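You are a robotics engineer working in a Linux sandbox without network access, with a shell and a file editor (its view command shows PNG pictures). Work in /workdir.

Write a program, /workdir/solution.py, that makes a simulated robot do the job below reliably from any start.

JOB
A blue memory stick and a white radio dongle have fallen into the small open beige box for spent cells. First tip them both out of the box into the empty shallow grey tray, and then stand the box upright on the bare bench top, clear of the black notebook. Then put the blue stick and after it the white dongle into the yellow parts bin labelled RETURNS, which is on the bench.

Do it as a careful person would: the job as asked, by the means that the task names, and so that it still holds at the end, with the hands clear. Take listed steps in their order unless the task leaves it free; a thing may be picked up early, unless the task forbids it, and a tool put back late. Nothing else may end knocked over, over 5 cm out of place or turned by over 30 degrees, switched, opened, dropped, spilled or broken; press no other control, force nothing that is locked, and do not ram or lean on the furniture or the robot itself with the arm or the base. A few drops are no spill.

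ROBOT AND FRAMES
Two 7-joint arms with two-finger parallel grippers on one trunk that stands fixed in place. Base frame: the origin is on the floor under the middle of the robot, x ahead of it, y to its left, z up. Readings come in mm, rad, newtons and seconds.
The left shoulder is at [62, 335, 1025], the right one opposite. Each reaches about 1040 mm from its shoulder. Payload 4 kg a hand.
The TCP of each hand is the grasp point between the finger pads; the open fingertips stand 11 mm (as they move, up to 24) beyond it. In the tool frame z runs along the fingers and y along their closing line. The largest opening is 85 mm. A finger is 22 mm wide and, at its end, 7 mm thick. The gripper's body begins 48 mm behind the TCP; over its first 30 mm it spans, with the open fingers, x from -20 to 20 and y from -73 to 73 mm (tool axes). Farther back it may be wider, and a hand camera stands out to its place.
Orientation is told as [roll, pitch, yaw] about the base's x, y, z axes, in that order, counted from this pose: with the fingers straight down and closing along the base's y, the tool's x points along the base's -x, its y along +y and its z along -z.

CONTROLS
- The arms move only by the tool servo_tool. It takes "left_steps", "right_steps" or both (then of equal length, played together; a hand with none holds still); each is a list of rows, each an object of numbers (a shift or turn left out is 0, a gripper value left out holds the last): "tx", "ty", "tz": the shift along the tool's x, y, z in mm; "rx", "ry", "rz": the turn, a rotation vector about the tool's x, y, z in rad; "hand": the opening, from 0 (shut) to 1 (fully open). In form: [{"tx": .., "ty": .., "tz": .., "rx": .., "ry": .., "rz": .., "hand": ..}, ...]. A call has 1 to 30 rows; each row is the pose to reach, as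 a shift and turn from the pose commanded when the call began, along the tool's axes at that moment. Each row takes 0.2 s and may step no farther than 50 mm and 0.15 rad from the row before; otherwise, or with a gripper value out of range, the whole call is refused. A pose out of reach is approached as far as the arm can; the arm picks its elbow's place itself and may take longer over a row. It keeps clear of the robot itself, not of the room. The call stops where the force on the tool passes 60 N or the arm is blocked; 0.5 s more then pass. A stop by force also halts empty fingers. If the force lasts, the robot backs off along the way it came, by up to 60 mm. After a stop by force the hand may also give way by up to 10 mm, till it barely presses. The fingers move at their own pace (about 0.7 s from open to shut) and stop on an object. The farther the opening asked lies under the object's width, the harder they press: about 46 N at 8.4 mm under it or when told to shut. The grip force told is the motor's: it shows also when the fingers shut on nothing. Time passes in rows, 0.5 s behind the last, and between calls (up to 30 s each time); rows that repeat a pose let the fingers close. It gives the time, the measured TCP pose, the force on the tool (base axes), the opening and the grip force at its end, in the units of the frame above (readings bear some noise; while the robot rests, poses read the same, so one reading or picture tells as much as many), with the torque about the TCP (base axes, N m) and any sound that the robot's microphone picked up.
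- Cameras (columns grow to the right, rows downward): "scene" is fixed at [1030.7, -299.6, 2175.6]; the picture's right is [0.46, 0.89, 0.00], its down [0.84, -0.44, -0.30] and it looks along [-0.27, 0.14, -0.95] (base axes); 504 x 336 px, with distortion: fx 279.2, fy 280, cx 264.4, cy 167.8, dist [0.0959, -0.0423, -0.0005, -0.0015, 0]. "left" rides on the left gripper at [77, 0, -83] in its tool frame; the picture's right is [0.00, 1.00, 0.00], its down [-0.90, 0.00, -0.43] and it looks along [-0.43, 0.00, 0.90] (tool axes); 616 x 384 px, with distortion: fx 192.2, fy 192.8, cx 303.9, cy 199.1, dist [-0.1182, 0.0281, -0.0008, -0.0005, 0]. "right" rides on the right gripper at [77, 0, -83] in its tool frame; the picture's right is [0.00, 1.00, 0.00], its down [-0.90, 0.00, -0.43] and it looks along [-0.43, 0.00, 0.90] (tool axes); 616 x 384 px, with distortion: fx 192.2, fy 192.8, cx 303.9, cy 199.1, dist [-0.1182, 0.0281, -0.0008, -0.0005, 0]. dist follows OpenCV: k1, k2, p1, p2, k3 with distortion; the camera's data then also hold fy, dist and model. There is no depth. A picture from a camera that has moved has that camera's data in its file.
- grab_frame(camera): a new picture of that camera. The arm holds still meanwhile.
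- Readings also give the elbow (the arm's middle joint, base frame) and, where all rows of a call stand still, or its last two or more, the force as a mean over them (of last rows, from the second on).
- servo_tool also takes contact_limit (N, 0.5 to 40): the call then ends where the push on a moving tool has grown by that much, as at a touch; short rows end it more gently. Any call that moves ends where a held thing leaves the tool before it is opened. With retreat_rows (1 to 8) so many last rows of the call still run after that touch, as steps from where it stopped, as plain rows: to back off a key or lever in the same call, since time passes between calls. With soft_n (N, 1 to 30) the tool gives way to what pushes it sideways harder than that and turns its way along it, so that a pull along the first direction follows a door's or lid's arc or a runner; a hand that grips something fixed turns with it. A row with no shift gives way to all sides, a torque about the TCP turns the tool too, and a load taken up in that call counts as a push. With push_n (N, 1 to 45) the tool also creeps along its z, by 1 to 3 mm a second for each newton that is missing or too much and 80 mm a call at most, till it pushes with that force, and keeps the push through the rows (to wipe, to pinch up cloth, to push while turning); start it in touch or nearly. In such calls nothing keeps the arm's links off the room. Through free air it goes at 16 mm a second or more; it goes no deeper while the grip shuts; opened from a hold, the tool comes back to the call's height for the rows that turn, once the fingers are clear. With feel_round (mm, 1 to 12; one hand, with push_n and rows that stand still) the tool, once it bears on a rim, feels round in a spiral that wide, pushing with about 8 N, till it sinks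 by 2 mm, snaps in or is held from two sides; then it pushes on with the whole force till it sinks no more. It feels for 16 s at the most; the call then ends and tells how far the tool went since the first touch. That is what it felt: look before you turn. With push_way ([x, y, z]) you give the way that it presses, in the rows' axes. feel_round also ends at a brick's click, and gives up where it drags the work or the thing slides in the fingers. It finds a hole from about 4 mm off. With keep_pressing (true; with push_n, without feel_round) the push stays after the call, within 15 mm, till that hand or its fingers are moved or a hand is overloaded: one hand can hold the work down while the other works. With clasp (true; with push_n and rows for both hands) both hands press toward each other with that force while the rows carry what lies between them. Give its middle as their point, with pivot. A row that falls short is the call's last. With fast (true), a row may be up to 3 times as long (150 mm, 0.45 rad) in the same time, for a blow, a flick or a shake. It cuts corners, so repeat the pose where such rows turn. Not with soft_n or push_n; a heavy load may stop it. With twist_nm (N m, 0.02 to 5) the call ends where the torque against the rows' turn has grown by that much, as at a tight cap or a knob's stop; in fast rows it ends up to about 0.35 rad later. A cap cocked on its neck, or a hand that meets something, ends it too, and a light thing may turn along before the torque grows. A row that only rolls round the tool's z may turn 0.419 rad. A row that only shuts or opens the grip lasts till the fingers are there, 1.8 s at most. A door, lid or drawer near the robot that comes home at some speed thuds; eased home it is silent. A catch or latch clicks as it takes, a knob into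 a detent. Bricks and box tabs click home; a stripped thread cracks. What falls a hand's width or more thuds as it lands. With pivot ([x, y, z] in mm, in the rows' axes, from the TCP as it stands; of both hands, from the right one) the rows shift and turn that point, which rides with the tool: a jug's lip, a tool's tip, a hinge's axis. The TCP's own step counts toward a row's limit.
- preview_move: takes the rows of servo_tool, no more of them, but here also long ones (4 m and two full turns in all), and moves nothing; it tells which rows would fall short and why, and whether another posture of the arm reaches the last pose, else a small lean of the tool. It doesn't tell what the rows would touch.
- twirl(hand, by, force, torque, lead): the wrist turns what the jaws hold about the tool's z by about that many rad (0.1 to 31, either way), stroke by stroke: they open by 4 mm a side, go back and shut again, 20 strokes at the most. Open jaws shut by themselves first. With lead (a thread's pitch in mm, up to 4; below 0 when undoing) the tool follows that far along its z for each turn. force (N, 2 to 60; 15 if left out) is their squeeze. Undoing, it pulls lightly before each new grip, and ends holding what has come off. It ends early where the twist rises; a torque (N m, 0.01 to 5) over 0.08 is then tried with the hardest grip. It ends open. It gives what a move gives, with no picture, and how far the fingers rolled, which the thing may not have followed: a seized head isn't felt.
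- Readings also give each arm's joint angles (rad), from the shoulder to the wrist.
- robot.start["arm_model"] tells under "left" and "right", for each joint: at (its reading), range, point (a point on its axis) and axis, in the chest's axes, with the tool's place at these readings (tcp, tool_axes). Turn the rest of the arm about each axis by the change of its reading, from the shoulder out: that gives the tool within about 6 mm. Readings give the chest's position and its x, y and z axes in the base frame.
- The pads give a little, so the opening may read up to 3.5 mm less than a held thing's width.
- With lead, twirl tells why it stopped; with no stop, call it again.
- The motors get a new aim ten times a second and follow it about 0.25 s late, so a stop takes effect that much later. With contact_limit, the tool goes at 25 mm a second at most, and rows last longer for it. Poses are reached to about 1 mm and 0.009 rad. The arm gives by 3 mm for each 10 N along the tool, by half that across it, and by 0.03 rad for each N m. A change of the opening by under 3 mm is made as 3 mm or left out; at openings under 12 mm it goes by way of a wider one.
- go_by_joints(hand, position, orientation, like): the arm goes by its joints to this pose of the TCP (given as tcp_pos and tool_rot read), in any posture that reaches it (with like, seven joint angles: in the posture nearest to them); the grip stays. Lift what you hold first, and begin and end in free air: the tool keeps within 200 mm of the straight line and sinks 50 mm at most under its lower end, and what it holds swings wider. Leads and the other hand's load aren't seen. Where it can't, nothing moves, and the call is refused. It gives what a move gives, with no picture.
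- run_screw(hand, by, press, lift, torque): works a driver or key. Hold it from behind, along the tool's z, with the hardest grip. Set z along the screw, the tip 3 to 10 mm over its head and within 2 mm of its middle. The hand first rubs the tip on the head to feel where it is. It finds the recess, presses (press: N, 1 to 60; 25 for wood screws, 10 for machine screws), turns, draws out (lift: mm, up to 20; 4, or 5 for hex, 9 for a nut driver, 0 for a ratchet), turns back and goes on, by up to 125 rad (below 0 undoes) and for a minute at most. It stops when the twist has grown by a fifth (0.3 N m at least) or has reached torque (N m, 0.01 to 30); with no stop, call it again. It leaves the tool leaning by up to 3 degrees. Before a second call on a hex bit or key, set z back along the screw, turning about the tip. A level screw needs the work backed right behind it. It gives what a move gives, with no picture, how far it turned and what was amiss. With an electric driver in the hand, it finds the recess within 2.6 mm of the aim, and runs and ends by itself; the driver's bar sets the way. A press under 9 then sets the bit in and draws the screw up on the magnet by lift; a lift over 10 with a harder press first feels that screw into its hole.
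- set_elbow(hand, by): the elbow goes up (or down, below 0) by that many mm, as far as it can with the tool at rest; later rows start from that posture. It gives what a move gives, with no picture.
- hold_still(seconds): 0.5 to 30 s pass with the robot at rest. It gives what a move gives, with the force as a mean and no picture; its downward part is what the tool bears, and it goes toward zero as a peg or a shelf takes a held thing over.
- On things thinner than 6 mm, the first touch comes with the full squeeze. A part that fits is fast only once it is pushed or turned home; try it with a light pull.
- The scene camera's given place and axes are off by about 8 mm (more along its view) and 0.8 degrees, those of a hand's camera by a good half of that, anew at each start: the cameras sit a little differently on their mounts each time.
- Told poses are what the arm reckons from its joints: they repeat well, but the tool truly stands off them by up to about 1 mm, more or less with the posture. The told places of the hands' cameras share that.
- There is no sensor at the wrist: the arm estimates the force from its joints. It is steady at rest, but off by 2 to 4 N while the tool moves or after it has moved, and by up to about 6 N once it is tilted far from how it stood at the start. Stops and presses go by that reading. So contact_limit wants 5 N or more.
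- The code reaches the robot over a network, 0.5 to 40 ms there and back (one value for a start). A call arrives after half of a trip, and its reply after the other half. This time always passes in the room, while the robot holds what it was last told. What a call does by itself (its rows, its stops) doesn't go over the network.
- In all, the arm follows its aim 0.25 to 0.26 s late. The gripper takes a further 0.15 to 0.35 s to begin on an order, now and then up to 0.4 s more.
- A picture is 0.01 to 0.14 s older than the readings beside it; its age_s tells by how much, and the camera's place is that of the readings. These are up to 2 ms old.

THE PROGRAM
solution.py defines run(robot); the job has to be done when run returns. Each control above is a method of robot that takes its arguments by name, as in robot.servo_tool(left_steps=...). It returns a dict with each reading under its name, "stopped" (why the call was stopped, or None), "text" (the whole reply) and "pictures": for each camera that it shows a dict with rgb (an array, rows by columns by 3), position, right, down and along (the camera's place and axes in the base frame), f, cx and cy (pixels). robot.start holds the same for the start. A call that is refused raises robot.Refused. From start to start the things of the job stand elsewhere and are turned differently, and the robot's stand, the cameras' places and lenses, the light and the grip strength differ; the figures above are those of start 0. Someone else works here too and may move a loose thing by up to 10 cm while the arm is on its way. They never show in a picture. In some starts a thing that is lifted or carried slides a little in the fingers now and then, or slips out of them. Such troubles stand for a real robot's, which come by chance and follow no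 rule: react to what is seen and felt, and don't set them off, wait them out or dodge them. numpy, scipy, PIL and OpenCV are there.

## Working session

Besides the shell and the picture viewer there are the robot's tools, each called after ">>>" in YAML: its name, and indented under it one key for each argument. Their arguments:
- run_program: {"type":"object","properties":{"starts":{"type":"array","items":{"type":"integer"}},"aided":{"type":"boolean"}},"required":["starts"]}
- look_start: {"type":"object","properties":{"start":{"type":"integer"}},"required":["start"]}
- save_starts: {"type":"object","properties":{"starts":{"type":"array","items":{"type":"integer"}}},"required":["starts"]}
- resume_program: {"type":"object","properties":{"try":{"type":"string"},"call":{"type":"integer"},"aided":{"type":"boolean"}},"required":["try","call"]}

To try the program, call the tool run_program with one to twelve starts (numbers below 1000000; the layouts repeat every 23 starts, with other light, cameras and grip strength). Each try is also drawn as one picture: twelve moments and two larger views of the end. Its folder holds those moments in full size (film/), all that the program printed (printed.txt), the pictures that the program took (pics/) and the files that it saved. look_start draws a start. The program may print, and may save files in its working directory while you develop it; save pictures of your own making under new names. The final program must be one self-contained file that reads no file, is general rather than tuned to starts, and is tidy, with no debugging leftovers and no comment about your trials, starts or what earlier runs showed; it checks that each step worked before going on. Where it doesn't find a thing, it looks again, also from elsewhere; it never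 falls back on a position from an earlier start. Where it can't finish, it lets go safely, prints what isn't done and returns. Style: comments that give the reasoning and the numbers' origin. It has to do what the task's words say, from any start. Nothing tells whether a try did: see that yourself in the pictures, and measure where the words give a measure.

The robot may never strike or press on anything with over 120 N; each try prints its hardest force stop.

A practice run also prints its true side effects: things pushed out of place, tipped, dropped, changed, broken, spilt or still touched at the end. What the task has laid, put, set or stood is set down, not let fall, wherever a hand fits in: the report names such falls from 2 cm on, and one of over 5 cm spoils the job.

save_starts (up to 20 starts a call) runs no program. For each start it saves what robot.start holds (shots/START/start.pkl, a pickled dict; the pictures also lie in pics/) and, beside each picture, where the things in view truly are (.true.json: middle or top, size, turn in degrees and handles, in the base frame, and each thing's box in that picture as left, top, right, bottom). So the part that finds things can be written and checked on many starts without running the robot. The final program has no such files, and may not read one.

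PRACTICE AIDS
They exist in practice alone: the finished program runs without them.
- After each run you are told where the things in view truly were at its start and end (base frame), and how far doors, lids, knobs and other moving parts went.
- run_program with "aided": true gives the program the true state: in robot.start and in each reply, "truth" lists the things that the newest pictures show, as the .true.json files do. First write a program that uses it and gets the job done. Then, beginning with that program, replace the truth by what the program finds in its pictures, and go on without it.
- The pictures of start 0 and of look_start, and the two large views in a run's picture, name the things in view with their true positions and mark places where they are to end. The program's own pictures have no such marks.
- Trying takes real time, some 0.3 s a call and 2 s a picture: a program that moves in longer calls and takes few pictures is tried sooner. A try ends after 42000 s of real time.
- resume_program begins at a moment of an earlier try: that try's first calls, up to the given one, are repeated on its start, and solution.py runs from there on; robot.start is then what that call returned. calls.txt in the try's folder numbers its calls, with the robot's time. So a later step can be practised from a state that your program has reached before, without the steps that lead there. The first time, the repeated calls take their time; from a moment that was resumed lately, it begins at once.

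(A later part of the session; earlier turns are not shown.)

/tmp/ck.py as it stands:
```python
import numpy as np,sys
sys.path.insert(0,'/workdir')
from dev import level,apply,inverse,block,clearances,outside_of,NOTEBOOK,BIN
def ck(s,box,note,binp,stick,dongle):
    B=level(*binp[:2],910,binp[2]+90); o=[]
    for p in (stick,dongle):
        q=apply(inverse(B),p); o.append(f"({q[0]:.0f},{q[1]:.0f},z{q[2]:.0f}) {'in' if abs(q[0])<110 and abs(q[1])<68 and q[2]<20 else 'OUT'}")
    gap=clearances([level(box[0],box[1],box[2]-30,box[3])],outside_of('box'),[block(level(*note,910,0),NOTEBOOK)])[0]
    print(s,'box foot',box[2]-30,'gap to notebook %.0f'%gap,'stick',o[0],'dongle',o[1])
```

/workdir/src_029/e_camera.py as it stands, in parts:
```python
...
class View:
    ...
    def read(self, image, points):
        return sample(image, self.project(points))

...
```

>>> run_program:
  starts: [145,146,147,148,149,150,151,152,153,154,155,156]

```text
start 145: the program ran to its end; ended at 311 s after 188 calls; force stops 0; side effects: none; picture: runs/037_start145/film.png
truly, at the start (base frame, mm): spent cell box middle [480.0, 250.0, 953.0], turned 0.0 degrees; flashed board tray middle [511.0, 2.0, 917.0], turned -145.0 degrees; bench top top [630.0, -40.0, 910.0], turned -90.0 degrees; parts bin middle [446.0, -203.0, 972.0], turned -94.0 degrees; radio dongle middle [476.0, 250.0, 939.0], turned -90.0 degrees; notebook middle [490.0, 260.0, 916.0], turned -90.0 degrees; case lid middle [645.0, -100.0, 945.0], turned -90.0 degrees; field case middle [645.0, -100.0, 927.0], turned -90.0 degrees; pen middle [630.0, 80.0, 915.0], turned -78.0 degrees; battery lead middle [685.0, 56.0, 934.0]; antenna middle [769.0, -23.0, 1042.0], turned -84.0 degrees
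truly, at the end (base frame, mm): spent cell box middle [485.0, 447.0, 940.0], turned 59.0 degrees; flashed board tray middle [511.0, 2.0, 917.0], turned -145.0 degrees; bench top top [630.0, -40.0, 910.0], turned -90.0 degrees; memory stick middle [421.0, -180.0, 918.0], turned -144.0 degrees; parts bin middle [446.0, -203.0, 972.0], turned -94.0 degrees; radio dongle middle [371.0, -227.0, 918.0], turned -44.0 degrees; microfibre cloth middle [563.0, 708.0, 921.0], its own corners [[453.0, 801.0, 922.0], [468.0, 604.0, 921.0], [666.0, 618.0, 921.0], [651.0, 815.0, 921.0]], 100% lying open; soldering iron middle [670.0, -521.0, 949.0], turned -90.0 degrees; iron rest middle [670.0, -538.0, 937.0], turned -90.0 degrees; radio board middle [682.0, 492.0, 918.0], turned -88.0 degrees; mug middle [750.0, 640.0, 967.0], turned 110.0 degrees; radio board middle [682.0, 418.0, 918.0], turned -93.0 degrees; blank board tray middle [710.0, 455.0, 917.0], turned -90.0 degrees; radio board middle [739.0, 492.0, 918.0], turned -89.0 degrees; iron cord middle [732.0, -456.0, 917.0]; notebook middle [490.0, 260.0, 916.0], turned -90.0 degrees
truly, parts that move: flash button slides from 0 (shut) to 2 (open) mm: -0 at the start, -0 to -0 on the way, -0 at the end; start button slides from 0 (shut) to 2 (open) mm: -0 at the start, -0 to -0 on the way, -0 at the end; analyser switch turns from -12 (shut) to 12 (open) degrees: -12 at the start, -12 to -12 on the way, -12 at the end; sweep button slides from 0 (shut) to 2 (open) mm: -0 at the start, -0 to -0 on the way, -0 at the end
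The job is done.

start 146: the program ran to its end; ended at 308 s after 188 calls; force stops 0; side effects: none; picture: runs/037_start146/film.png
truly, at the start (base frame, mm): spent cell box middle [480.0, 200.0, 953.0], turned 0.0 degrees; flashed board tray middle [425.0, -103.0, 917.0], turned -49.0 degrees; bench top top [630.0, -90.0, 910.0], turned -90.0 degrees; parts bin middle [441.0, -365.0, 972.0], turned 143.0 degrees; radio dongle middle [476.0, 200.0, 939.0], turned -90.0 degrees; notebook middle [490.0, 210.0, 916.0], turned -90.0 degrees; case lid middle [645.0, -150.0, 945.0], turned -90.0 degrees; field case middle [645.0, -150.0, 927.0], turned -90.0 degrees
truly, at the end (base frame, mm): spent cell box middle [440.0, 395.0, 940.0], turned -90.0 degrees; flashed board tray middle [425.0, -103.0, 917.0], turned -49.0 degrees; bench top top [630.0, -90.0, 910.0], turned -90.0 degrees; memory stick middle [471.0, -355.0, 918.0], turned 28.0 degrees; parts bin middle [441.0, -365.0, 972.0], turned 143.0 degrees; radio dongle middle [398.0, -391.0, 918.0], turned -87.0 degrees; microfibre cloth middle [563.0, 658.0, 921.0], its own corners [[453.0, 751.0, 922.0], [468.0, 554.0, 921.0], [666.0, 568.0, 921.0], [651.0, 765.0, 921.0]], 100% lying open; soldering iron middle [670.0, -571.0, 949.0], turned -90.0 degrees; iron rest middle [670.0, -588.0, 937.0], turned -90.0 degrees; mug middle [750.0, 590.0, 967.0], turned 110.0 degrees; radio board middle [682.0, 442.0, 918.0], turned -88.0 degrees; iron cord middle [732.0, -506.0, 917.0]; blank board tray middle [710.0, 405.0, 917.0], turned -90.0 degrees; radio board middle [682.0, 368.0, 918.0], turned -93.0 degrees; radio board middle [739.0, 442.0, 918.0], turned -89.0 degrees
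truly, parts that move: flash button slides from 0 (shut) to 2 (open) mm: -0 at the start, -0 to -0 on the way, -0 at the end; sweep button slides from 0 (shut) to 2 (open) mm: -0 at the start, -0 to -0 on the way, -0 at the end; analyser switch turns from -12 (shut) to 12 (open) degrees: -12 at the start, -12 to -12 on the way, -12 at the end
The job is done.

start 147: the program ran to its end; ended at 302 s after 182 calls; force stops 0; side effects: none; picture: runs/037_start147/film.png
truly, at the start (base frame, mm): spent cell box middle [480.0, 150.0, 953.0], turned 0.0 degrees; flashed board tray middle [412.0, -52.0, 917.0], turned -118.0 degrees; bench top top [630.0, -140.0, 910.0], turned -90.0 degrees; parts bin middle [446.0, -484.0, 972.0], turned 23.0 degrees; radio dongle middle [476.0, 150.0, 939.0], turned -90.0 degrees; notebook middle [490.0, 160.0, 916.0], turned -90.0 degrees; case lid middle [645.0, -200.0, 945.0], turned -90.0 degrees; field case middle [645.0, -200.0, 927.0], turned -90.0 degrees
truly, at the end (base frame, mm): spent cell box middle [485.0, 347.0, 940.0], turned -90.0 degrees; flashed board tray middle [412.0, -52.0, 917.0], turned -118.0 degrees; bench top top [630.0, -140.0, 910.0], turned -90.0 degrees; memory stick middle [445.0, -533.0, 918.0], turned 154.0 degrees; parts bin middle [446.0, -484.0, 972.0], turned 23.0 degrees; radio dongle middle [454.0, -454.0, 918.0], turned 153.0 degrees; microfibre cloth middle [563.0, 608.0, 921.0], its own corners [[453.0, 701.0, 922.0], [468.0, 504.0, 921.0], [666.0, 518.0, 921.0], [651.0, 715.0, 921.0]], 100% lying open; soldering iron middle [670.0, -621.0, 949.0], turned -90.0 degrees; iron rest middle [670.0, -638.0, 937.0], turned -90.0 degrees; mug middle [750.0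, 540.0, 967.0], turned 110.0 degrees; iron cord middle [732.0, -556.0, 917.0]; radio board middle [682.0, 392.0, 918.0], turned -88.0 degrees
truly, parts that move: laptop enter key slides from 0 (shut) to 2 (open) mm: -0 at the start, -0 to -0 on the way, -0 at the end; laptop backspace key slides from 0 (shut) to 2 (open) mm: -0 at the start, -0 to -0 on the way, -0 at the end; laptop delete key slides from 0 (shut) to 2 (open) mm: -0 at the start, -0 to -0 on the way, -0 at the end; flash button slides from 0 (shut) to 2 (open) mm: -0 at the start, -0 to -0 on the way, -0 at the end; start button slides from 0 (shut) to 2 (open) mm: -0 at the start, -0 to -0 on the way, -0 at the end
The job is done.

start 148: the program ran to its end; ended at 308 s after 186 calls; force stops 0; side effects: none; picture: runs/037_start148/film.png
truly, at the start (base frame, mm): spent cell box middle [530.0, 250.0, 953.0], turned 0.0 degrees; flashed board tray middle [513.0, 59.0, 917.0], turned -63.0 degrees; bench top top [680.0, -40.0, 910.0], turned -90.0 degrees; parts bin middle [480.0, -159.0, 972.0], turned -106.0 degrees; radio dongle middle [526.0, 250.0, 939.0], turned -90.0 degrees; notebook middle [540.0, 260.0, 916.0], turned -90.0 degrees; case lid middle [695.0, -100.0, 945.0], turned -90.0 degrees; field case middle [695.0, -100.0, 927.0], turned -90.0 degrees
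truly, at the end (base frame, mm): spent cell box middle [500.0, 446.0, 940.0], turned -74.0 degrees; flashed board tray middle [512.0, 59.0, 917.0], turned -63.0 degrees; bench top top [680.0, -40.0, 910.0], turned -90.0 degrees; memory stick middle [469.0, -136.0, 918.0], turned -57.0 degrees; parts bin middle [480.0, -159.0, 972.0], turned -106.0 degrees; radio dongle middle [493.0, -190.0, 918.0], turned 9.0 degrees; microfibre cloth middle [613.0, 708.0, 921.0], its own corners [[503.0, 801.0, 922.0], [518.0, 604.0, 921.0], [716.0, 618.0, 921.0], [701.0, 815.0, 921.0]], 100% lying open; soldering iron middle [720.0, -521.0, 949.0], turned -90.0 degrees; iron rest middle [720.0, -538.0, 937.0], turned -90.0 degrees; radio board middle [732.0, 492.0, 918.0], turned -88.0 degrees; mug middle [800.0, 640.0, 967.0], turned 110.0 degrees; radio board middle [732.0, 418.0, 918.0], turned -93.0 degrees
truly, parts that move: flash button slides from 0 (shut) to 2 (open) mm: -0 at the start, -0 to -0 on the way, -0 at the end; start button slides from 0 (shut) to 2 (open) mm: -0 at the start, -0 to -0 on the way, -0 at the end; sweep button slides from 0 (shut) to 2 (open) mm: -0 at the start, -0 to -0 on the way, -0 at the end; analyser switch turns from -12 (shut) to 12 (open) degrees: -12 at the start, -12 to -12 on the way, -12 at the end
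The job is done.

start 149: the program ran to its end; ended at 320 s after 193 calls; force stops 0; side effects: none; picture: runs/037_start149/film.png
truly, at the start (base frame, mm): spent cell box middle [480.0, 200.0, 953.0], turned 0.0 degrees; flashed board tray middle [508.0, 47.0, 917.0], turned 149.0 degrees; bench top top [630.0, -90.0, 910.0], turned -90.0 degrees; parts bin middle [499.0, -203.0, 972.0], turned -179.0 degrees; radio dongle middle [476.0, 200.0, 939.0], turned -90.0 degrees; notebook middle [490.0, 210.0, 916.0], turned -90.0 degrees; case lid middle [645.0, -150.0, 945.0], turned -90.0 degrees; field case middle [645.0, -150.0, 927.0], turned -90.0 degrees; pen middle [630.0, 30.0, 915.0], turned -78.0 degrees; battery lead middle [685.0, 6.0, 934.0]
truly, at the end (base frame, mm): spent cell box middle [448.0, 394.0, 940.0], turned -90.0 degrees; flashed board tray middle [508.0, 47.0, 917.0], turned 149.0 degrees; bench top top [630.0, -90.0, 910.0], turned -90.0 degrees; memory stick middle [522.0, -228.0, 918.0], turned 51.0 degrees; parts bin middle [499.0, -203.0, 972.0], turned -179.0 degrees; radio dongle middle [445.0, -137.0, 923.0], turned 76.0 degrees; microfibre cloth middle [563.0, 658.0, 921.0], its own corners [[453.0, 751.0, 922.0], [468.0, 554.0, 921.0], [666.0, 568.0, 921.0], [651.0, 765.0, 921.0]], 100% lying open; soldering iron middle [670.0, -571.0, 949.0], turned -90.0 degrees; iron rest middle [670.0, -588.0, 937.0], turned -90.0 degrees; mug middle [750.0, 590.0, 967.0], turned 110.0 degrees; radio board middle [682.0, 442.0, 918.0], turned -88.0 degrees; iron cord middle [732.0, -506.0, 917.0]; blank board tray middle [710.0, 405.0, 917.0], turned -90.0 degrees; radio board middle [682.0, 368.0, 918.0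], turned -93.0 degrees; radio board middle [739.0, 442.0, 918.0], turned -89.0 degrees
truly, parts that move: flash button slides from 0 (shut) to 2 (open) mm: -0 at the start, -0 to -0 on the way, -0 at the end; start button slides from 0 (shut) to 2 (open) mm: -0 at the start, -0 to -0 on the way, -0 at the end; analyser switch turns from -12 (shut) to 12 (open) degrees: -12 at the start, -12 to -12 on the way, -12 at the end; sweep button slides from 0 (shut) to 2 (open) mm: -0 at the start, -0 to -0 on the way, -0 at the end
Setback: the dongle slipped out of the fingers.
The job is done.

start 150: the program ran to its end; ended at 302 s after 188 calls; force stops 0; side effects: none; picture: runs/037_start150/film.png
truly, at the start (base frame, mm): spent cell box middle [580.0, 200.0, 953.0], turned 0.0 degrees; flashed board tray middle [576.0, -18.0, 917.0], turned -63.0 degrees; bench top top [730.0, -90.0, 910.0], turned -90.0 degrees; parts bin middle [546.0, -385.0, 972.0], turned -137.0 degrees; radio dongle middle [576.0, 200.0, 939.0], turned -90.0 degrees; notebook middle [590.0, 210.0, 916.0], turned -90.0 degrees
truly, at the end (base frame, mm): spent cell box middle [601.0, 406.0, 940.0], turned 29.0 degrees; flashed board tray middle [576.0, -18.0, 917.0], turned -63.0 degrees; bench top top [730.0, -90.0, 910.0], turned -90.0 degrees; memory stick middle [535.0, -344.0, 918.0], turned -88.0 degrees; parts bin middle [546.0, -385.0, 972.0], turned -137.0 degrees; radio dongle middle [592.0, -404.0, 918.0], turned 93.0 degrees; microfibre cloth middle [663.0, 658.0, 921.0], its own corners [[553.0, 751.0, 922.0], [568.0, 554.0, 921.0], [766.0, 568.0, 921.0], [751.0, 765.0, 921.0]], 100% lying open; soldering iron middle [770.0, -571.0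, 949.0], turned -90.0 degrees; iron rest middle [770.0, -588.0, 937.0], turned -90.0 degrees
truly, parts that move: flash button slides from 0 (shut) to 2 (open) mm: -0 at the start, -0 to -0 on the way, -0 at the end; start button slides from 0 (shut) to 2 (open) mm: -0 at the start, -0 to -0 on the way, -0 at the end; sweep button slides from 0 (shut) to 2 (open) mm: -0 at the start, -0 to -0 on the way, -0 at the end
The job is done.

start 151: the program ran to its end; ended at 302 s after 183 calls; force stops 0; side effects: none; picture: runs/037_start151/film.png
truly, at the start (base frame, mm): spent cell box middle [480.0, 150.0, 953.0], turned 0.0 degrees; flashed board tray middle [469.0, -36.0, 917.0], turned 60.0 degrees; bench top top [630.0, -140.0, 910.0], turned -90.0 degrees; parts bin middle [470.0, -453.0, 972.0], turned 45.0 degrees; radio dongle middle [476.0, 150.0, 939.0], turned -90.0 degrees; notebook middle [490.0, 160.0, 916.0], turned -90.0 degrees; case lid middle [645.0, -200.0, 945.0], turned -90.0 degrees; field case middle [645.0, -200.0, 927.0], turned -90.0 degrees; pen middle [630.0, -20.0, 915.0], turned -78.0 degrees
truly, at the end (base frame, mm): spent cell box middle [466.0, 347.0, 940.0], turned -90.0 degrees; flashed board tray middle [469.0, -36.0, 917.0], turned 60.0 degrees; bench top top [630.0, -140.0, 910.0], turned -90.0 degrees; memory stick middle [487.0, -498.0, 918.0], turned -5.0 degrees; parts bin middle [470.0, -453.0, 972.0], turned 45.0 degrees; radio dongle middle [467.0, -424.0, 918.0], turned -5.0 degrees; microfibre cloth middle [563.0, 608.0, 921.0], its own corners [[453.0, 701.0, 922.0], [468.0, 504.0, 921.0], [666.0, 518.0, 921.0], [651.0, 715.0, 921.0]], 100% lying open; soldering iron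 middle [670.0, -621.0, 949.0], turned -90.0 degrees; iron rest middle [670.0, -638.0, 937.0], turned -90.0 degrees; mug middle [750.0, 540.0, 967.0], turned 110.0 degrees; iron cord middle [732.0, -556.0, 917.0]; radio board middle [682.0, 392.0, 918.0], turned -88.0 degrees
truly, parts that move: laptop enter key slides from 0 (shut) to 2 (open) mm: -0 at the start, -0 to -0 on the way, -0 at the end; laptop backspace key slides from 0 (shut) to 2 (open) mm: -0 at the start, -0 to -0 on the way, -0 at the end; laptop delete key slides from 0 (shut) to 2 (open) mm: -0 at the start, -0 to -0 on the way, -0 at the end; flash button slides from 0 (shut) to 2 (open) mm: -0 at the start, -0 to -0 on the way, -0 at the end; start button slides from 0 (shut) to 2 (open) mm: -0 at the start, -0 to -0 on the way, -0 at the end; sweep button slides from 0 (shut) to 2 (open) mm: -0 at the start, -0 to -0 on the way, -0 at the end; analyser switch turns from -12 (shut) to 12 (open) degrees: -12 at the start, -12 to -12 on the way, -12 at the end
The job is done.

start 152: the program ran to its end; ended at 381 s after 231 calls; force stops 0; side effects: none; picture: runs/037_start152/film.png
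truly, at the start (base frame, mm): spent cell box middle [580.0, 250.0, 953.0], turned 0.0 degrees; flashed board tray middle [560.0, 38.0, 917.0], turned -25.0 degrees; bench top top [730.0, -40.0, 910.0], turned -90.0 degrees; parts bin middle [515.0, -348.0, 972.0], turned -147.0 degrees; radio dongle middle [576.0, 250.0, 939.0], turned -90.0 degrees; notebook middle [590.0, 260.0, 916.0], turned -90.0 degrees
truly, at the end (base frame, mm): spent cell box middle [549.0, 447.0, 940.0], turned -75.0 degrees; flashed board tray middle [562.0, 41.0, 917.0], turned -25.0 degrees; bench top top [730.0, -40.0, 910.0], turned -90.0 degrees; memory stick middle [543.0, -416.0, 918.0], turned 126.0 degrees; parts bin middle [549.0, -370.0, 972.0], turned -148.0 degrees; radio dongle middle [512.0, -367.0, 918.0], turned 97.0 degrees; microfibre cloth middle [663.0, 708.0, 921.0], its own corners [[553.0, 801.0, 922.0], [568.0, 604.0, 921.0], [766.0, 618.0, 921.0], [751.0, 815.0, 921.0]], 100% lying open; soldering iron middle [770.0, -521.0, 949.0], turned -90.0 degrees; iron rest middle [770.0, -538.0, 937.0], turned -90.0 degrees
truly, parts that move: flash button slides from 0 (shut) to 2 (open) mm: -0 at the start, -0 to -0 on the way, -0 at the end; start button slides from 0 (shut) to 2 (open) mm: -0 at the start, -0 to -0 on the way, -0 at the end; sweep button slides from 0 (shut) to 2 (open) mm: -0 at the start, -0 to -0 on the way, -0 at the end; analyser switch turns from -12 (shut) to 12 (open) degrees: -12 at the start, -12 to -12 on the way, -12 at the end
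Setback: the box slipped out of the fingers.
Setback: the stick slipped out of the fingers.
The job is done.

start 153: the program ran to its end; ended at 312 s after 185 calls; force stops 0; side effects: none; picture: runs/037_start153/film.png
truly, at the start (base frame, mm): spent cell box middle [530.0, 200.0, 953.0], turned 0.0 degrees; flashed board tray middle [541.0, -50.0, 917.0], turned -118.0 degrees; bench top top [680.0, -90.0, 910.0], turned -90.0 degrees; parts bin middle [512.0, -297.0, 972.0], turned 81.0 degrees; radio dongle middle [526.0, 200.0, 939.0], turned -90.0 degrees; notebook middle [540.0, 210.0, 916.0], turned -90.0 degrees
truly, at the end (base frame, mm): spent cell box middle [497.0, 397.0, 940.0], turned -75.0 degrees; flashed board tray middle [541.0, -50.0, 917.0], turned -118.0 degrees; bench top top [680.0, -90.0, 910.0], turned -90.0 degrees; memory stick middle [548.0, -338.0, 918.0], turned -74.0 degrees; parts bin middle [512.0, -297.0, 972.0], turned 81.0 degrees; radio dongle middle [461.0, -313.0, 918.0], turned 131.0 degrees; microfibre cloth middle [613.0, 658.0, 921.0], its own corners [[503.0, 751.0, 922.0], [518.0, 554.0, 921.0], [716.0, 568.0, 921.0], [701.0, 765.0, 921.0]], 100% lying open; soldering iron middle [720.0, -571.0, 949.0], turned -90.0 degrees; iron rest middle [720.0, -588.0, 937.0], turned -90.0 degrees; mug middle [800.0, 590.0, 967.0], turned 110.0 degrees; radio board middle [732.0, 442.0, 918.0], turned -88.0 degrees
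truly, parts that move: flash button slides from 0 (shut) to 2 (open) mm: -0 at the start, -0 to -0 on the way, -0 at the end; start button slides from 0 (shut) to 2 (open) mm: -0 at the start, -0 to -0 on the way, -0 at the end; sweep button slides from 0 (shut) to 2 (open) mm: -0 at the start, -0 to -0 on the way, -0 at the end; analyser switch turns from -12 (shut) to 12 (open) degrees: -12 at the start, -12 to -12 on the way, -12 at the end
The job is done.

start 154: the program ran to its end; ended at 312 s after 188 calls; force stops 0; side effects: none; picture: runs/037_start154/film.png
truly, at the start (base frame, mm): spent cell box middle [480.0, 150.0, 953.0], turned 0.0 degrees; flashed board tray middle [501.0, -3.0, 917.0], turned 37.0 degrees; bench top top [630.0, -140.0, 910.0], turned -90.0 degrees; parts bin middle [448.0, -234.0, 972.0], turned 38.0 degrees; radio dongle middle [476.0, 150.0, 939.0], turned -90.0 degrees; notebook middle [490.0, 160.0, 916.0], turned -90.0 degrees; case lid middle [645.0, -200.0, 945.0], turned -90.0 degrees; field case middle [645.0, -200.0, 927.0], turned -90.0 degrees; pen middle [630.0, -20.0, 915.0], turned -78.0 degrees
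truly, at the end (base frame, mm): spent cell box middle [466.0, 346.0, 940.0], turned -91.0 degrees; flashed board tray middle [501.0, -3.0, 917.0], turned 37.0 degrees; bench top top [630.0, -140.0, 910.0], turned -90.0 degrees; memory stick middle [432.0, -276.0, 918.0], turned 64.0 degrees; parts bin middle [448.0, -234.0, 972.0], turned 38.0 degrees; radio dongle middle [465.0, -224.0, 918.0], turned 89.0 degrees; microfibre cloth middle [563.0, 608.0, 921.0], its own corners [[453.0, 701.0, 922.0], [468.0, 504.0, 921.0], [666.0, 518.0, 921.0], [651.0, 715.0, 921.0]], 100% lying open; soldering iron middle [670.0, -621.0, 949.0], turned -90.0 degrees; iron rest middle [670.0, -638.0, 937.0], turned -90.0 degrees; mug middle [750.0, 540.0, 967.0], turned 110.0 degrees; iron cord middle [732.0, -556.0, 917.0]; laptop enter key middle [533.0, 953.0, 948.0], slid to -0.0 (shut 0.0, open 2.0); laptop backspace key middle [570.0, 951.0, 948.0], slid to -0.0 (shut 0.0, open 2.0); radio board middle [682.0, 392.0, 918.0], turned -88.0 degrees
truly, parts that move: laptop enter key slides from 0 (shut) to 2 (open) mm: -0 at the start, -0 to -0 on the way, -0 at the end; laptop backspace key slides from 0 (shut) to 2 (open) mm: -0 at the start, -0 to -0 on the way, -0 at the end; laptop delete key slides from 0 (shut) to 2 (open) mm: -0 at the start, -0 to -0 on the way, -0 at the end; flash button slides from 0 (shut) to 2 (open) mm: -0 at the start, -0 to -0 on the way, -0 at the end; start button slides from 0 (shut) to 2 (open) mm: -0 at the start, -0 to -0 on the way, -0 at the end; analyser switch turns from -12 (shut) to 12 (open) degrees: -12 at the start, -12 to -12 on the way, -12 at the end; sweep button slides from 0 (shut) to 2 (open) mm: -0 at the start, -0 to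 -0 on the way, -0 at the end; mode dial turns from -55 (shut) to 55 (open) degrees: -55 at the start, -55 to -55 on the way, -55 at the end
The job is done.

start 155: the program ran to its end; ended at 313 s after 186 calls; force stops 0; side effects: none; picture: runs/037_start155/film.png
truly, at the start (base frame, mm): spent cell box middle [480.0, 200.0, 953.0], turned 0.0 degrees; flashed board tray middle [424.0, -144.0, 917.0], turned -55.0 degrees; bench top top [630.0, -90.0, 910.0], turned -90.0 degrees; parts bin middle [482.0, -441.0, 972.0], turned 60.0 degrees; radio dongle middle [476.0, 200.0, 939.0], turned -90.0 degrees; notebook middle [490.0, 210.0, 916.0], turned -90.0 degrees; case lid middle [645.0, -150.0, 945.0], turned -90.0 degrees; field case middle [645.0, -150.0, 927.0], turned -90.0 degrees; pen middle [630.0, 30.0, 915.0], turned -78.0 degrees
truly, at the end (base frame, mm): spent cell box middle [448.0, 396.0, 940.0], turned -90.0 degrees; flashed board tray middle [424.0, -144.0, 917.0], turned -55.0 degrees; bench top top [630.0, -90.0, 910.0], turned -90.0 degrees; memory stick middle [523.0, -441.0, 918.0], turned 11.0 degrees; parts bin middle [482.0, -441.0, 972.0], turned 60.0 degrees; radio dongle middle [466.0, -464.0, 918.0], turned 125.0 degrees; microfibre cloth middle [563.0, 658.0, 921.0], its own corners [[453.0, 751.0, 922.0], [468.0, 554.0, 921.0], [666.0, 568.0, 921.0], [651.0, 765.0, 921.0]], 100% lying open; soldering iron middle [670.0, -571.0, 949.0], turned -90.0 degrees; iron rest middle [670.0, -588.0, 937.0], turned -90.0 degrees; mug middle [750.0, 590.0, 967.0], turned 110.0 degrees; radio board middle [682.0, 442.0, 918.0], turned -88.0 degrees; iron cord middle [732.0, -506.0, 917.0]; blank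 board tray middle [710.0, 405.0, 917.0], turned -90.0 degrees; radio board middle [682.0, 368.0, 918.0], turned -93.0 degrees; radio board middle [739.0, 442.0, 918.0], turned -89.0 degrees
truly, parts that move: flash button slides from 0 (shut) to 2 (open) mm: -0 at the start, -0 to -0 on the way, -0 at the end; temperature dial turns from -60 (shut) to 60 (open) degrees: -60 at the start, -60 to -60 on the way, -60 at the end
The job is done.

start 156: the program ran to its end; ended at 334 s after 205 calls; force stops 0; side effects: none; picture: runs/037_start156/film.png
truly, at the start (base frame, mm): spent cell box middle [480.0, 250.0, 953.0], turned 0.0 degrees; flashed board tray middle [505.0, -68.0, 917.0], turned -46.0 degrees; bench top top [630.0, -40.0, 910.0], turned -90.0 degrees; parts bin middle [422.0, -313.0, 972.0], turned -98.0 degrees; radio dongle middle [476.0, 250.0, 939.0], turned -90.0 degrees; notebook middle [490.0, 260.0, 916.0], turned -90.0 degrees; case lid middle [645.0, -100.0, 945.0], turned -90.0 degrees; field case middle [645.0, -100.0, 927.0], turned -90.0 degrees; pen middle [630.0, 80.0, 915.0], turned -78.0 degrees
truly, at the end (base frame, mm): spent cell box middle [467.0, 444.0, 940.0], turned -75.0 degrees; flashed board tray middle [505.0, -68.0, 917.0], turned -46.0 degrees; bench top top [630.0, -40.0, 910.0], turned -90.0 degrees; memory stick middle [438.0, -293.0, 918.0], turned 32.0 degrees; parts bin middle [422.0, -313.0, 972.0], turned -98.0 degrees; radio dongle middle [413.0, -354.0, 918.0], turned 46.0 degrees; microfibre cloth middle [563.0, 708.0, 921.0], its own corners [[453.0, 801.0, 922.0], [468.0, 604.0, 921.0], [666.0, 618.0, 921.0], [651.0, 815.0, 921.0]], 100% lying open; soldering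 iron middle [670.0, -521.0, 949.0], turned -90.0 degrees; iron rest middle [670.0, -538.0, 937.0], turned -90.0 degrees; radio board middle [682.0, 492.0, 918.0], turned -88.0 degrees; mug middle [750.0, 640.0, 967.0], turned 110.0 degrees; radio board middle [682.0, 418.0, 918.0], turned -93.0 degrees; blank board tray middle [710.0, 455.0, 917.0], turned -90.0 degrees; radio board middle [739.0, 492.0, 918.0], turned -89.0 degrees; iron cord middle [732.0, -456.0, 917.0]; notebook middle [490.0, 260.0, 916.0], turned -90.0 degrees
truly, parts that move: flash button slides from 0 (shut) to 2 (open) mm: -0 at the start, -0 to -0 on the way, -0 at the end; start button slides from 0 (shut) to 2 (open) mm: -0 at the start, -0 to -0 on the way, -0 at the end; sweep button slides from 0 (shut) to 2 (open) mm: -0 at the start, -0 to -0 on the way, -0 at the end; analyser switch turns from -12 (shut) to 12 (open) degrees: -12 at the start, -12 to -12 on the way, -12 at the end
Setback: the dongle slipped out of the fingers.
The job is done.
```

```bash
cd /workdir && cat > /tmp/c37.py <<'E'
exec(open('/tmp/ck.py').read())
ck(145,(485,447,940,59),(490,260),(446,-203,-94),(421,-180,918),(371,-227,918))
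ck(146,(440,395,940,-90),(490,210),(441,-365,143),(471,-355,918),(398,-391,918))
ck(147,(485,347,940,-90),(490,160),(446,-484,23),(445,-533,918),(454,-454,918))
ck(148,(500,446,940,-74),(540,260),(480,-159,-106),(469,-136,918),(493,-190,918))
ck(149,(448,394,940,-90),(490,210),(499,-203,-179),(522,-228,918),(445,-137,923))
ck(150,(601,406,940,29),(590,210),(546,-385,-137),(535,-344,918),(592,-404,918))
ck(151,(466,347,940,-90),(490,160),(470,-453,45),(487,-498,918),(467,-424,918))
ck(152,(549,447,940,-75),(590,260),(549,-370,-148),(543,-416,918),(512,-367,918))
ck(153,(497,397,940,-75),(540,210),(512,-297,81),(548,-338,918),(461,-313,918))
ck(154,(466,346,940,-91),(490,160),(448,-234,38),(432,-276,918),(465,-224,918))
ck(155,(448,396,940,-90),(490,210),(482,-441,60),(523,-441,918),(466,-464,918))
ck(156,(467,444,940,-75),(490,260),(422,-313,-98),(438,-293,918),(413,-354,918))
E
python3 - < /tmp/c37.py; for s in 149 152 156; do echo == $s; cat runs/037_start$s/printed.txt; ls runs/037_start$s/pics | tail -8; done
```

```text
145 box foot 910 gap to notebook 53 stick (-27,21,z8) in dongle (-73,-29,z8) in
146 box foot 910 gap to notebook 62 stick (-26,18,z8) in dongle (47,-19,z8) in
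147 box foot 910 gap to notebook 64 stick (-45,20,z8) in dongle (24,-19,z8) in
148 box foot 910 gap to notebook 56 stick (-17,19,z8) in dongle (21,-26,z8) in
149 box foot 910 gap to notebook 62 stick (25,23,z8) in dongle (-67,-53,z13) in
150 box foot 910 gap to notebook 66 stick (-37,20,z8) in dongle (45,21,z8) in
151 box foot 910 gap to notebook 64 stick (-44,20,z8) in dongle (23,-18,z8) in
152 box foot 910 gap to notebook 57 stick (36,-29,z8) in dongle (-22,-30,z8) in
153 box foot 910 gap to notebook 57 stick (-42,35,z8) in dongle (48,24,z8) in
154 box foot 910 gap to notebook 63 stick (-23,38,z8) in dongle (-3,-20,z8) in
155 box foot 910 gap to notebook 64 stick (-36,-21,z8) in dongle (2,28,z8) in
156 box foot 910 gap to notebook 54 stick (13,22,z8) in dongle (-3,-42,z8) in
== 149
Setback: the dongle slipped out of the fingers.
The job is done.
213_right.json
213_right.png
215_right.json
215_right.png
219_right.json
219_right.png
221_right.json
221_right.png
== 152
Setback: the box slipped out of the fingers.
Setback: the stick slipped out of the fingers.
The job is done.
236_right.json
236_right.png
248_right.json
248_right.png
260_right.json
260_right.png
263_right.json
263_right.png
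== 156
Setback: the dongle slipped out of the fingers.
The job is done.
227_right.json
227_right.png
229_right.json
229_right.png
233_right.json
233_right.png
235_right.json
235_right.png
```

View /workdir/runs/037_start149/film.png

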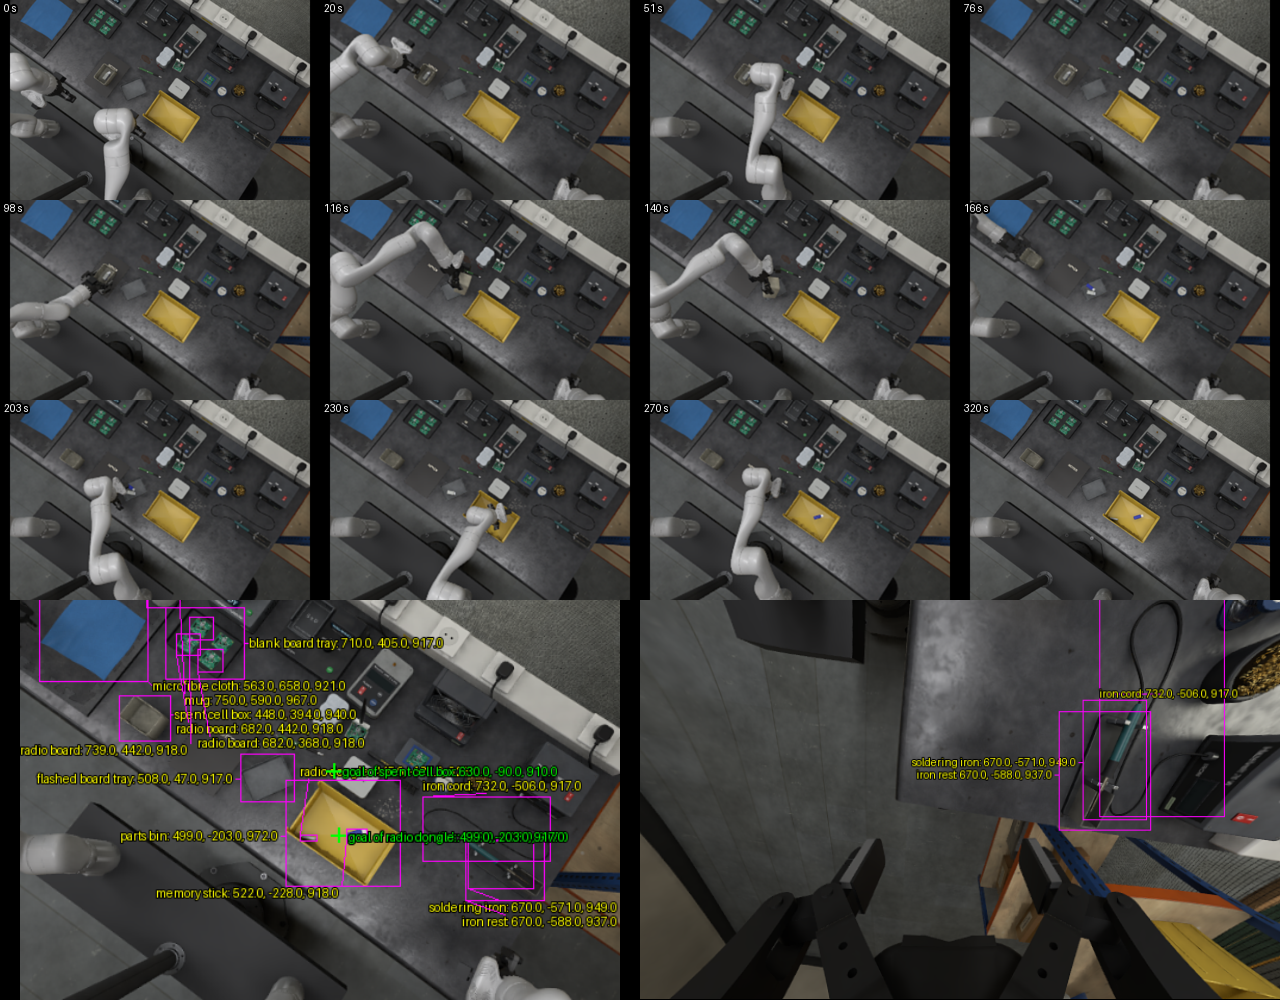

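View /workdir/runs/037_start152/film.png

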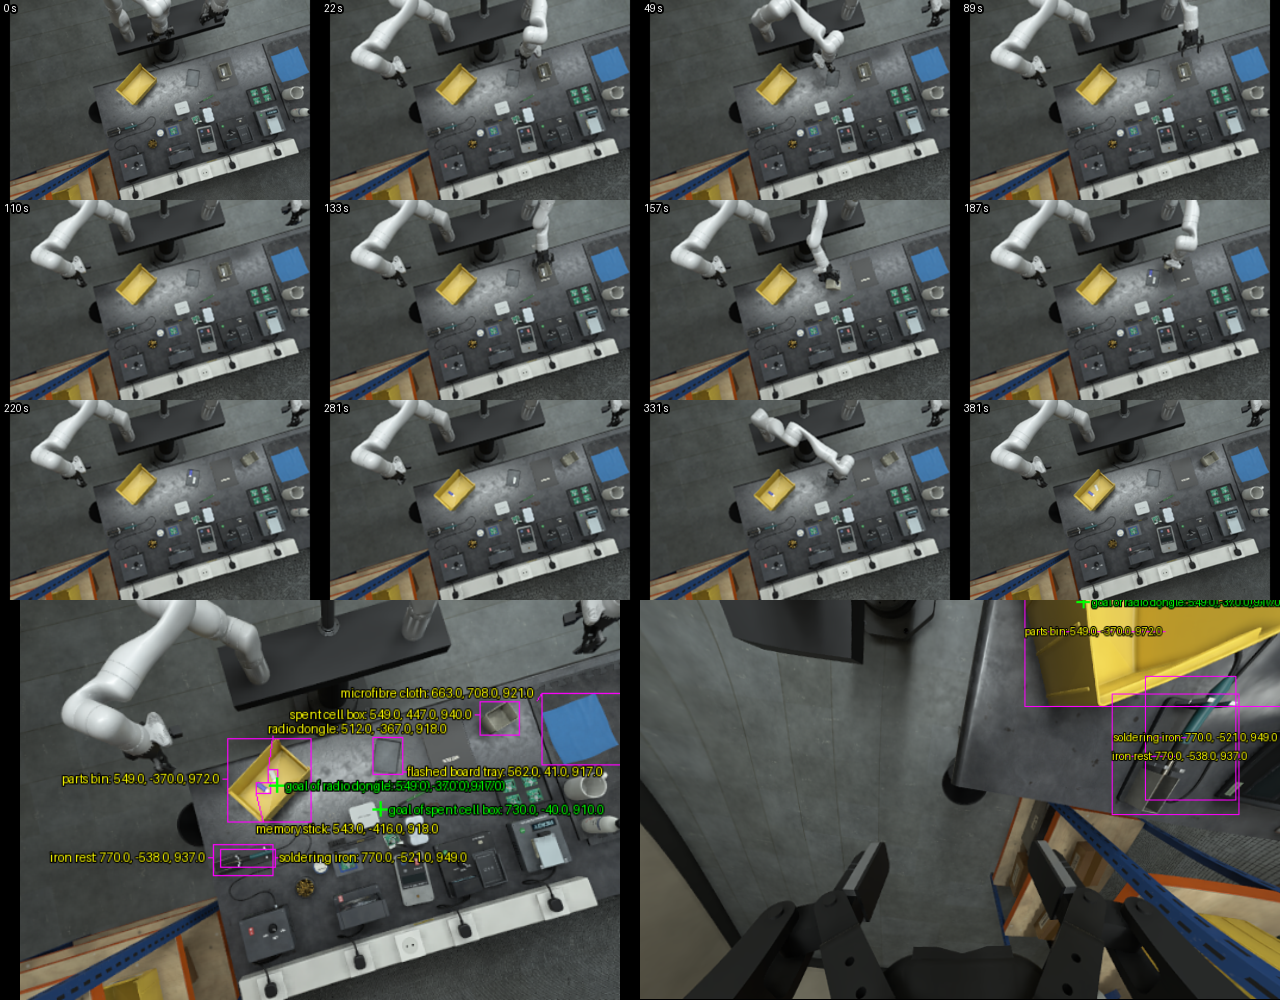

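```bash
cd /workdir && cmp solution.py final_036.py && echo same; for s in 149 156; do echo == $s; tail -32 runs/037_start$s/calls.txt | cut -c1-200; done; echo == 152; ls runs/037_start152/pics/*scene.png; ls runs/037_start152/film; cat mont.py
```

```text
same
== 149
162 262.6 s servo_tool
163 263.8 s servo_tool
164 266.3 s servo_tool
165 268.1 s servo_tool
166 269.7 s servo_tool
167 270.6 s preview_move
168 277.2 s servo_tool
169 278.7 s servo_tool
170 279.9 s servo_tool
171 282.5 s go_by_joints
172 282.6 s preview_move
173 285.5 s servo_tool
174 285.5 s grab_frame
175 286.7 s servo_tool
176 286.7 s grab_frame
177 289.8 s servo_tool
178 290.0 s preview_move
179 295.3 s servo_tool
180 295.4 s grab_frame
181 296.7 s servo_tool
182 296.7 s grab_frame
183 298.1 s servo_tool
184 298.1 s grab_frame
185 299.5 s servo_tool
186 299.5 s grab_frame
187 304.7 s preview_move
188 308.1 s servo_tool
189 308.1 s grab_frame
190 309.2 s servo_tool
191 309.3 s grab_frame
192 311.0 s servo_tool
193 320.3 s go_by_joints
== 156
174 270.5 s servo_tool
175 272.0 s servo_tool
176 273.0 s preview_move
177 279.5 s servo_tool
178 283.2 s servo_tool
179 283.2 s grab_frame
180 288.7 s servo_tool
181 290.1 s servo_tool
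182 292.0 s servo_tool
183 305.8 s go_by_joints
184 305.8 s preview_move
185 308.1 s servo_tool
186 308.2 s grab_frame
187 309.5 s servo_tool
188 309.5 s grab_frame
189 312.3 s servo_tool
190 312.4 s preview_move
191 315.7 s servo_tool
192 315.8 s grab_frame
193 317.1 s servo_tool
194 317.1 s grab_frame
195 318.5 s servo_tool
196 318.5 s grab_frame
197 319.9 s servo_tool
198 319.9 s grab_frame
199 325.5 s preview_move
200 328.2 s servo_tool
201 328.2 s grab_frame
202 329.4 s servo_tool
203 329.4 s grab_frame
204 331.1 s servo_tool
205 333.8 s go_by_joints
== 152
runs/037_start152/pics/000_scene.png
00_0s.png
01_22s.png
02_49s.png
03_89s.png
04_110s.png
05_133s.png
06_157s.png
07_187s.png
08_220s.png
09_281s.png
10_331s.png
11_381s.png
import cv2,sys,numpy as np
def mont(files,out,cols,scale=1,crop=None,labels=None):
    ims=[]
    for i,f in enumerate(files):
        im=cv2.imread(f) if isinstance(f,str) else f.copy()
        if crop: im=im[crop[1]:crop[3],crop[0]:crop[2]]
        im=cv2.resize(im,None,fx=scale,fy=scale,interpolation=cv2.INTER_CUBIC if scale>1 else cv2.INTER_AREA)
        if labels: cv2.putText(im,str(labels[i]),(4,16),0,0.55,(0,255,255),1,cv2.LINE_AA)
        ims.append(im)
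    h=max(i.shape[0] for i in ims);w=max(i.shape[1] for i in ims)
    rows=(len(ims)+cols-1)//cols
    M=np.zeros((rows*h,cols*w,3),np.uint8)
    for i,im in enumerate(ims): M[i//cols*h:i//cols*h+im.shape[0],i%cols*w:i%cols*w+im.shape[1]]=im
    cv2.imwrite(out,M)
```

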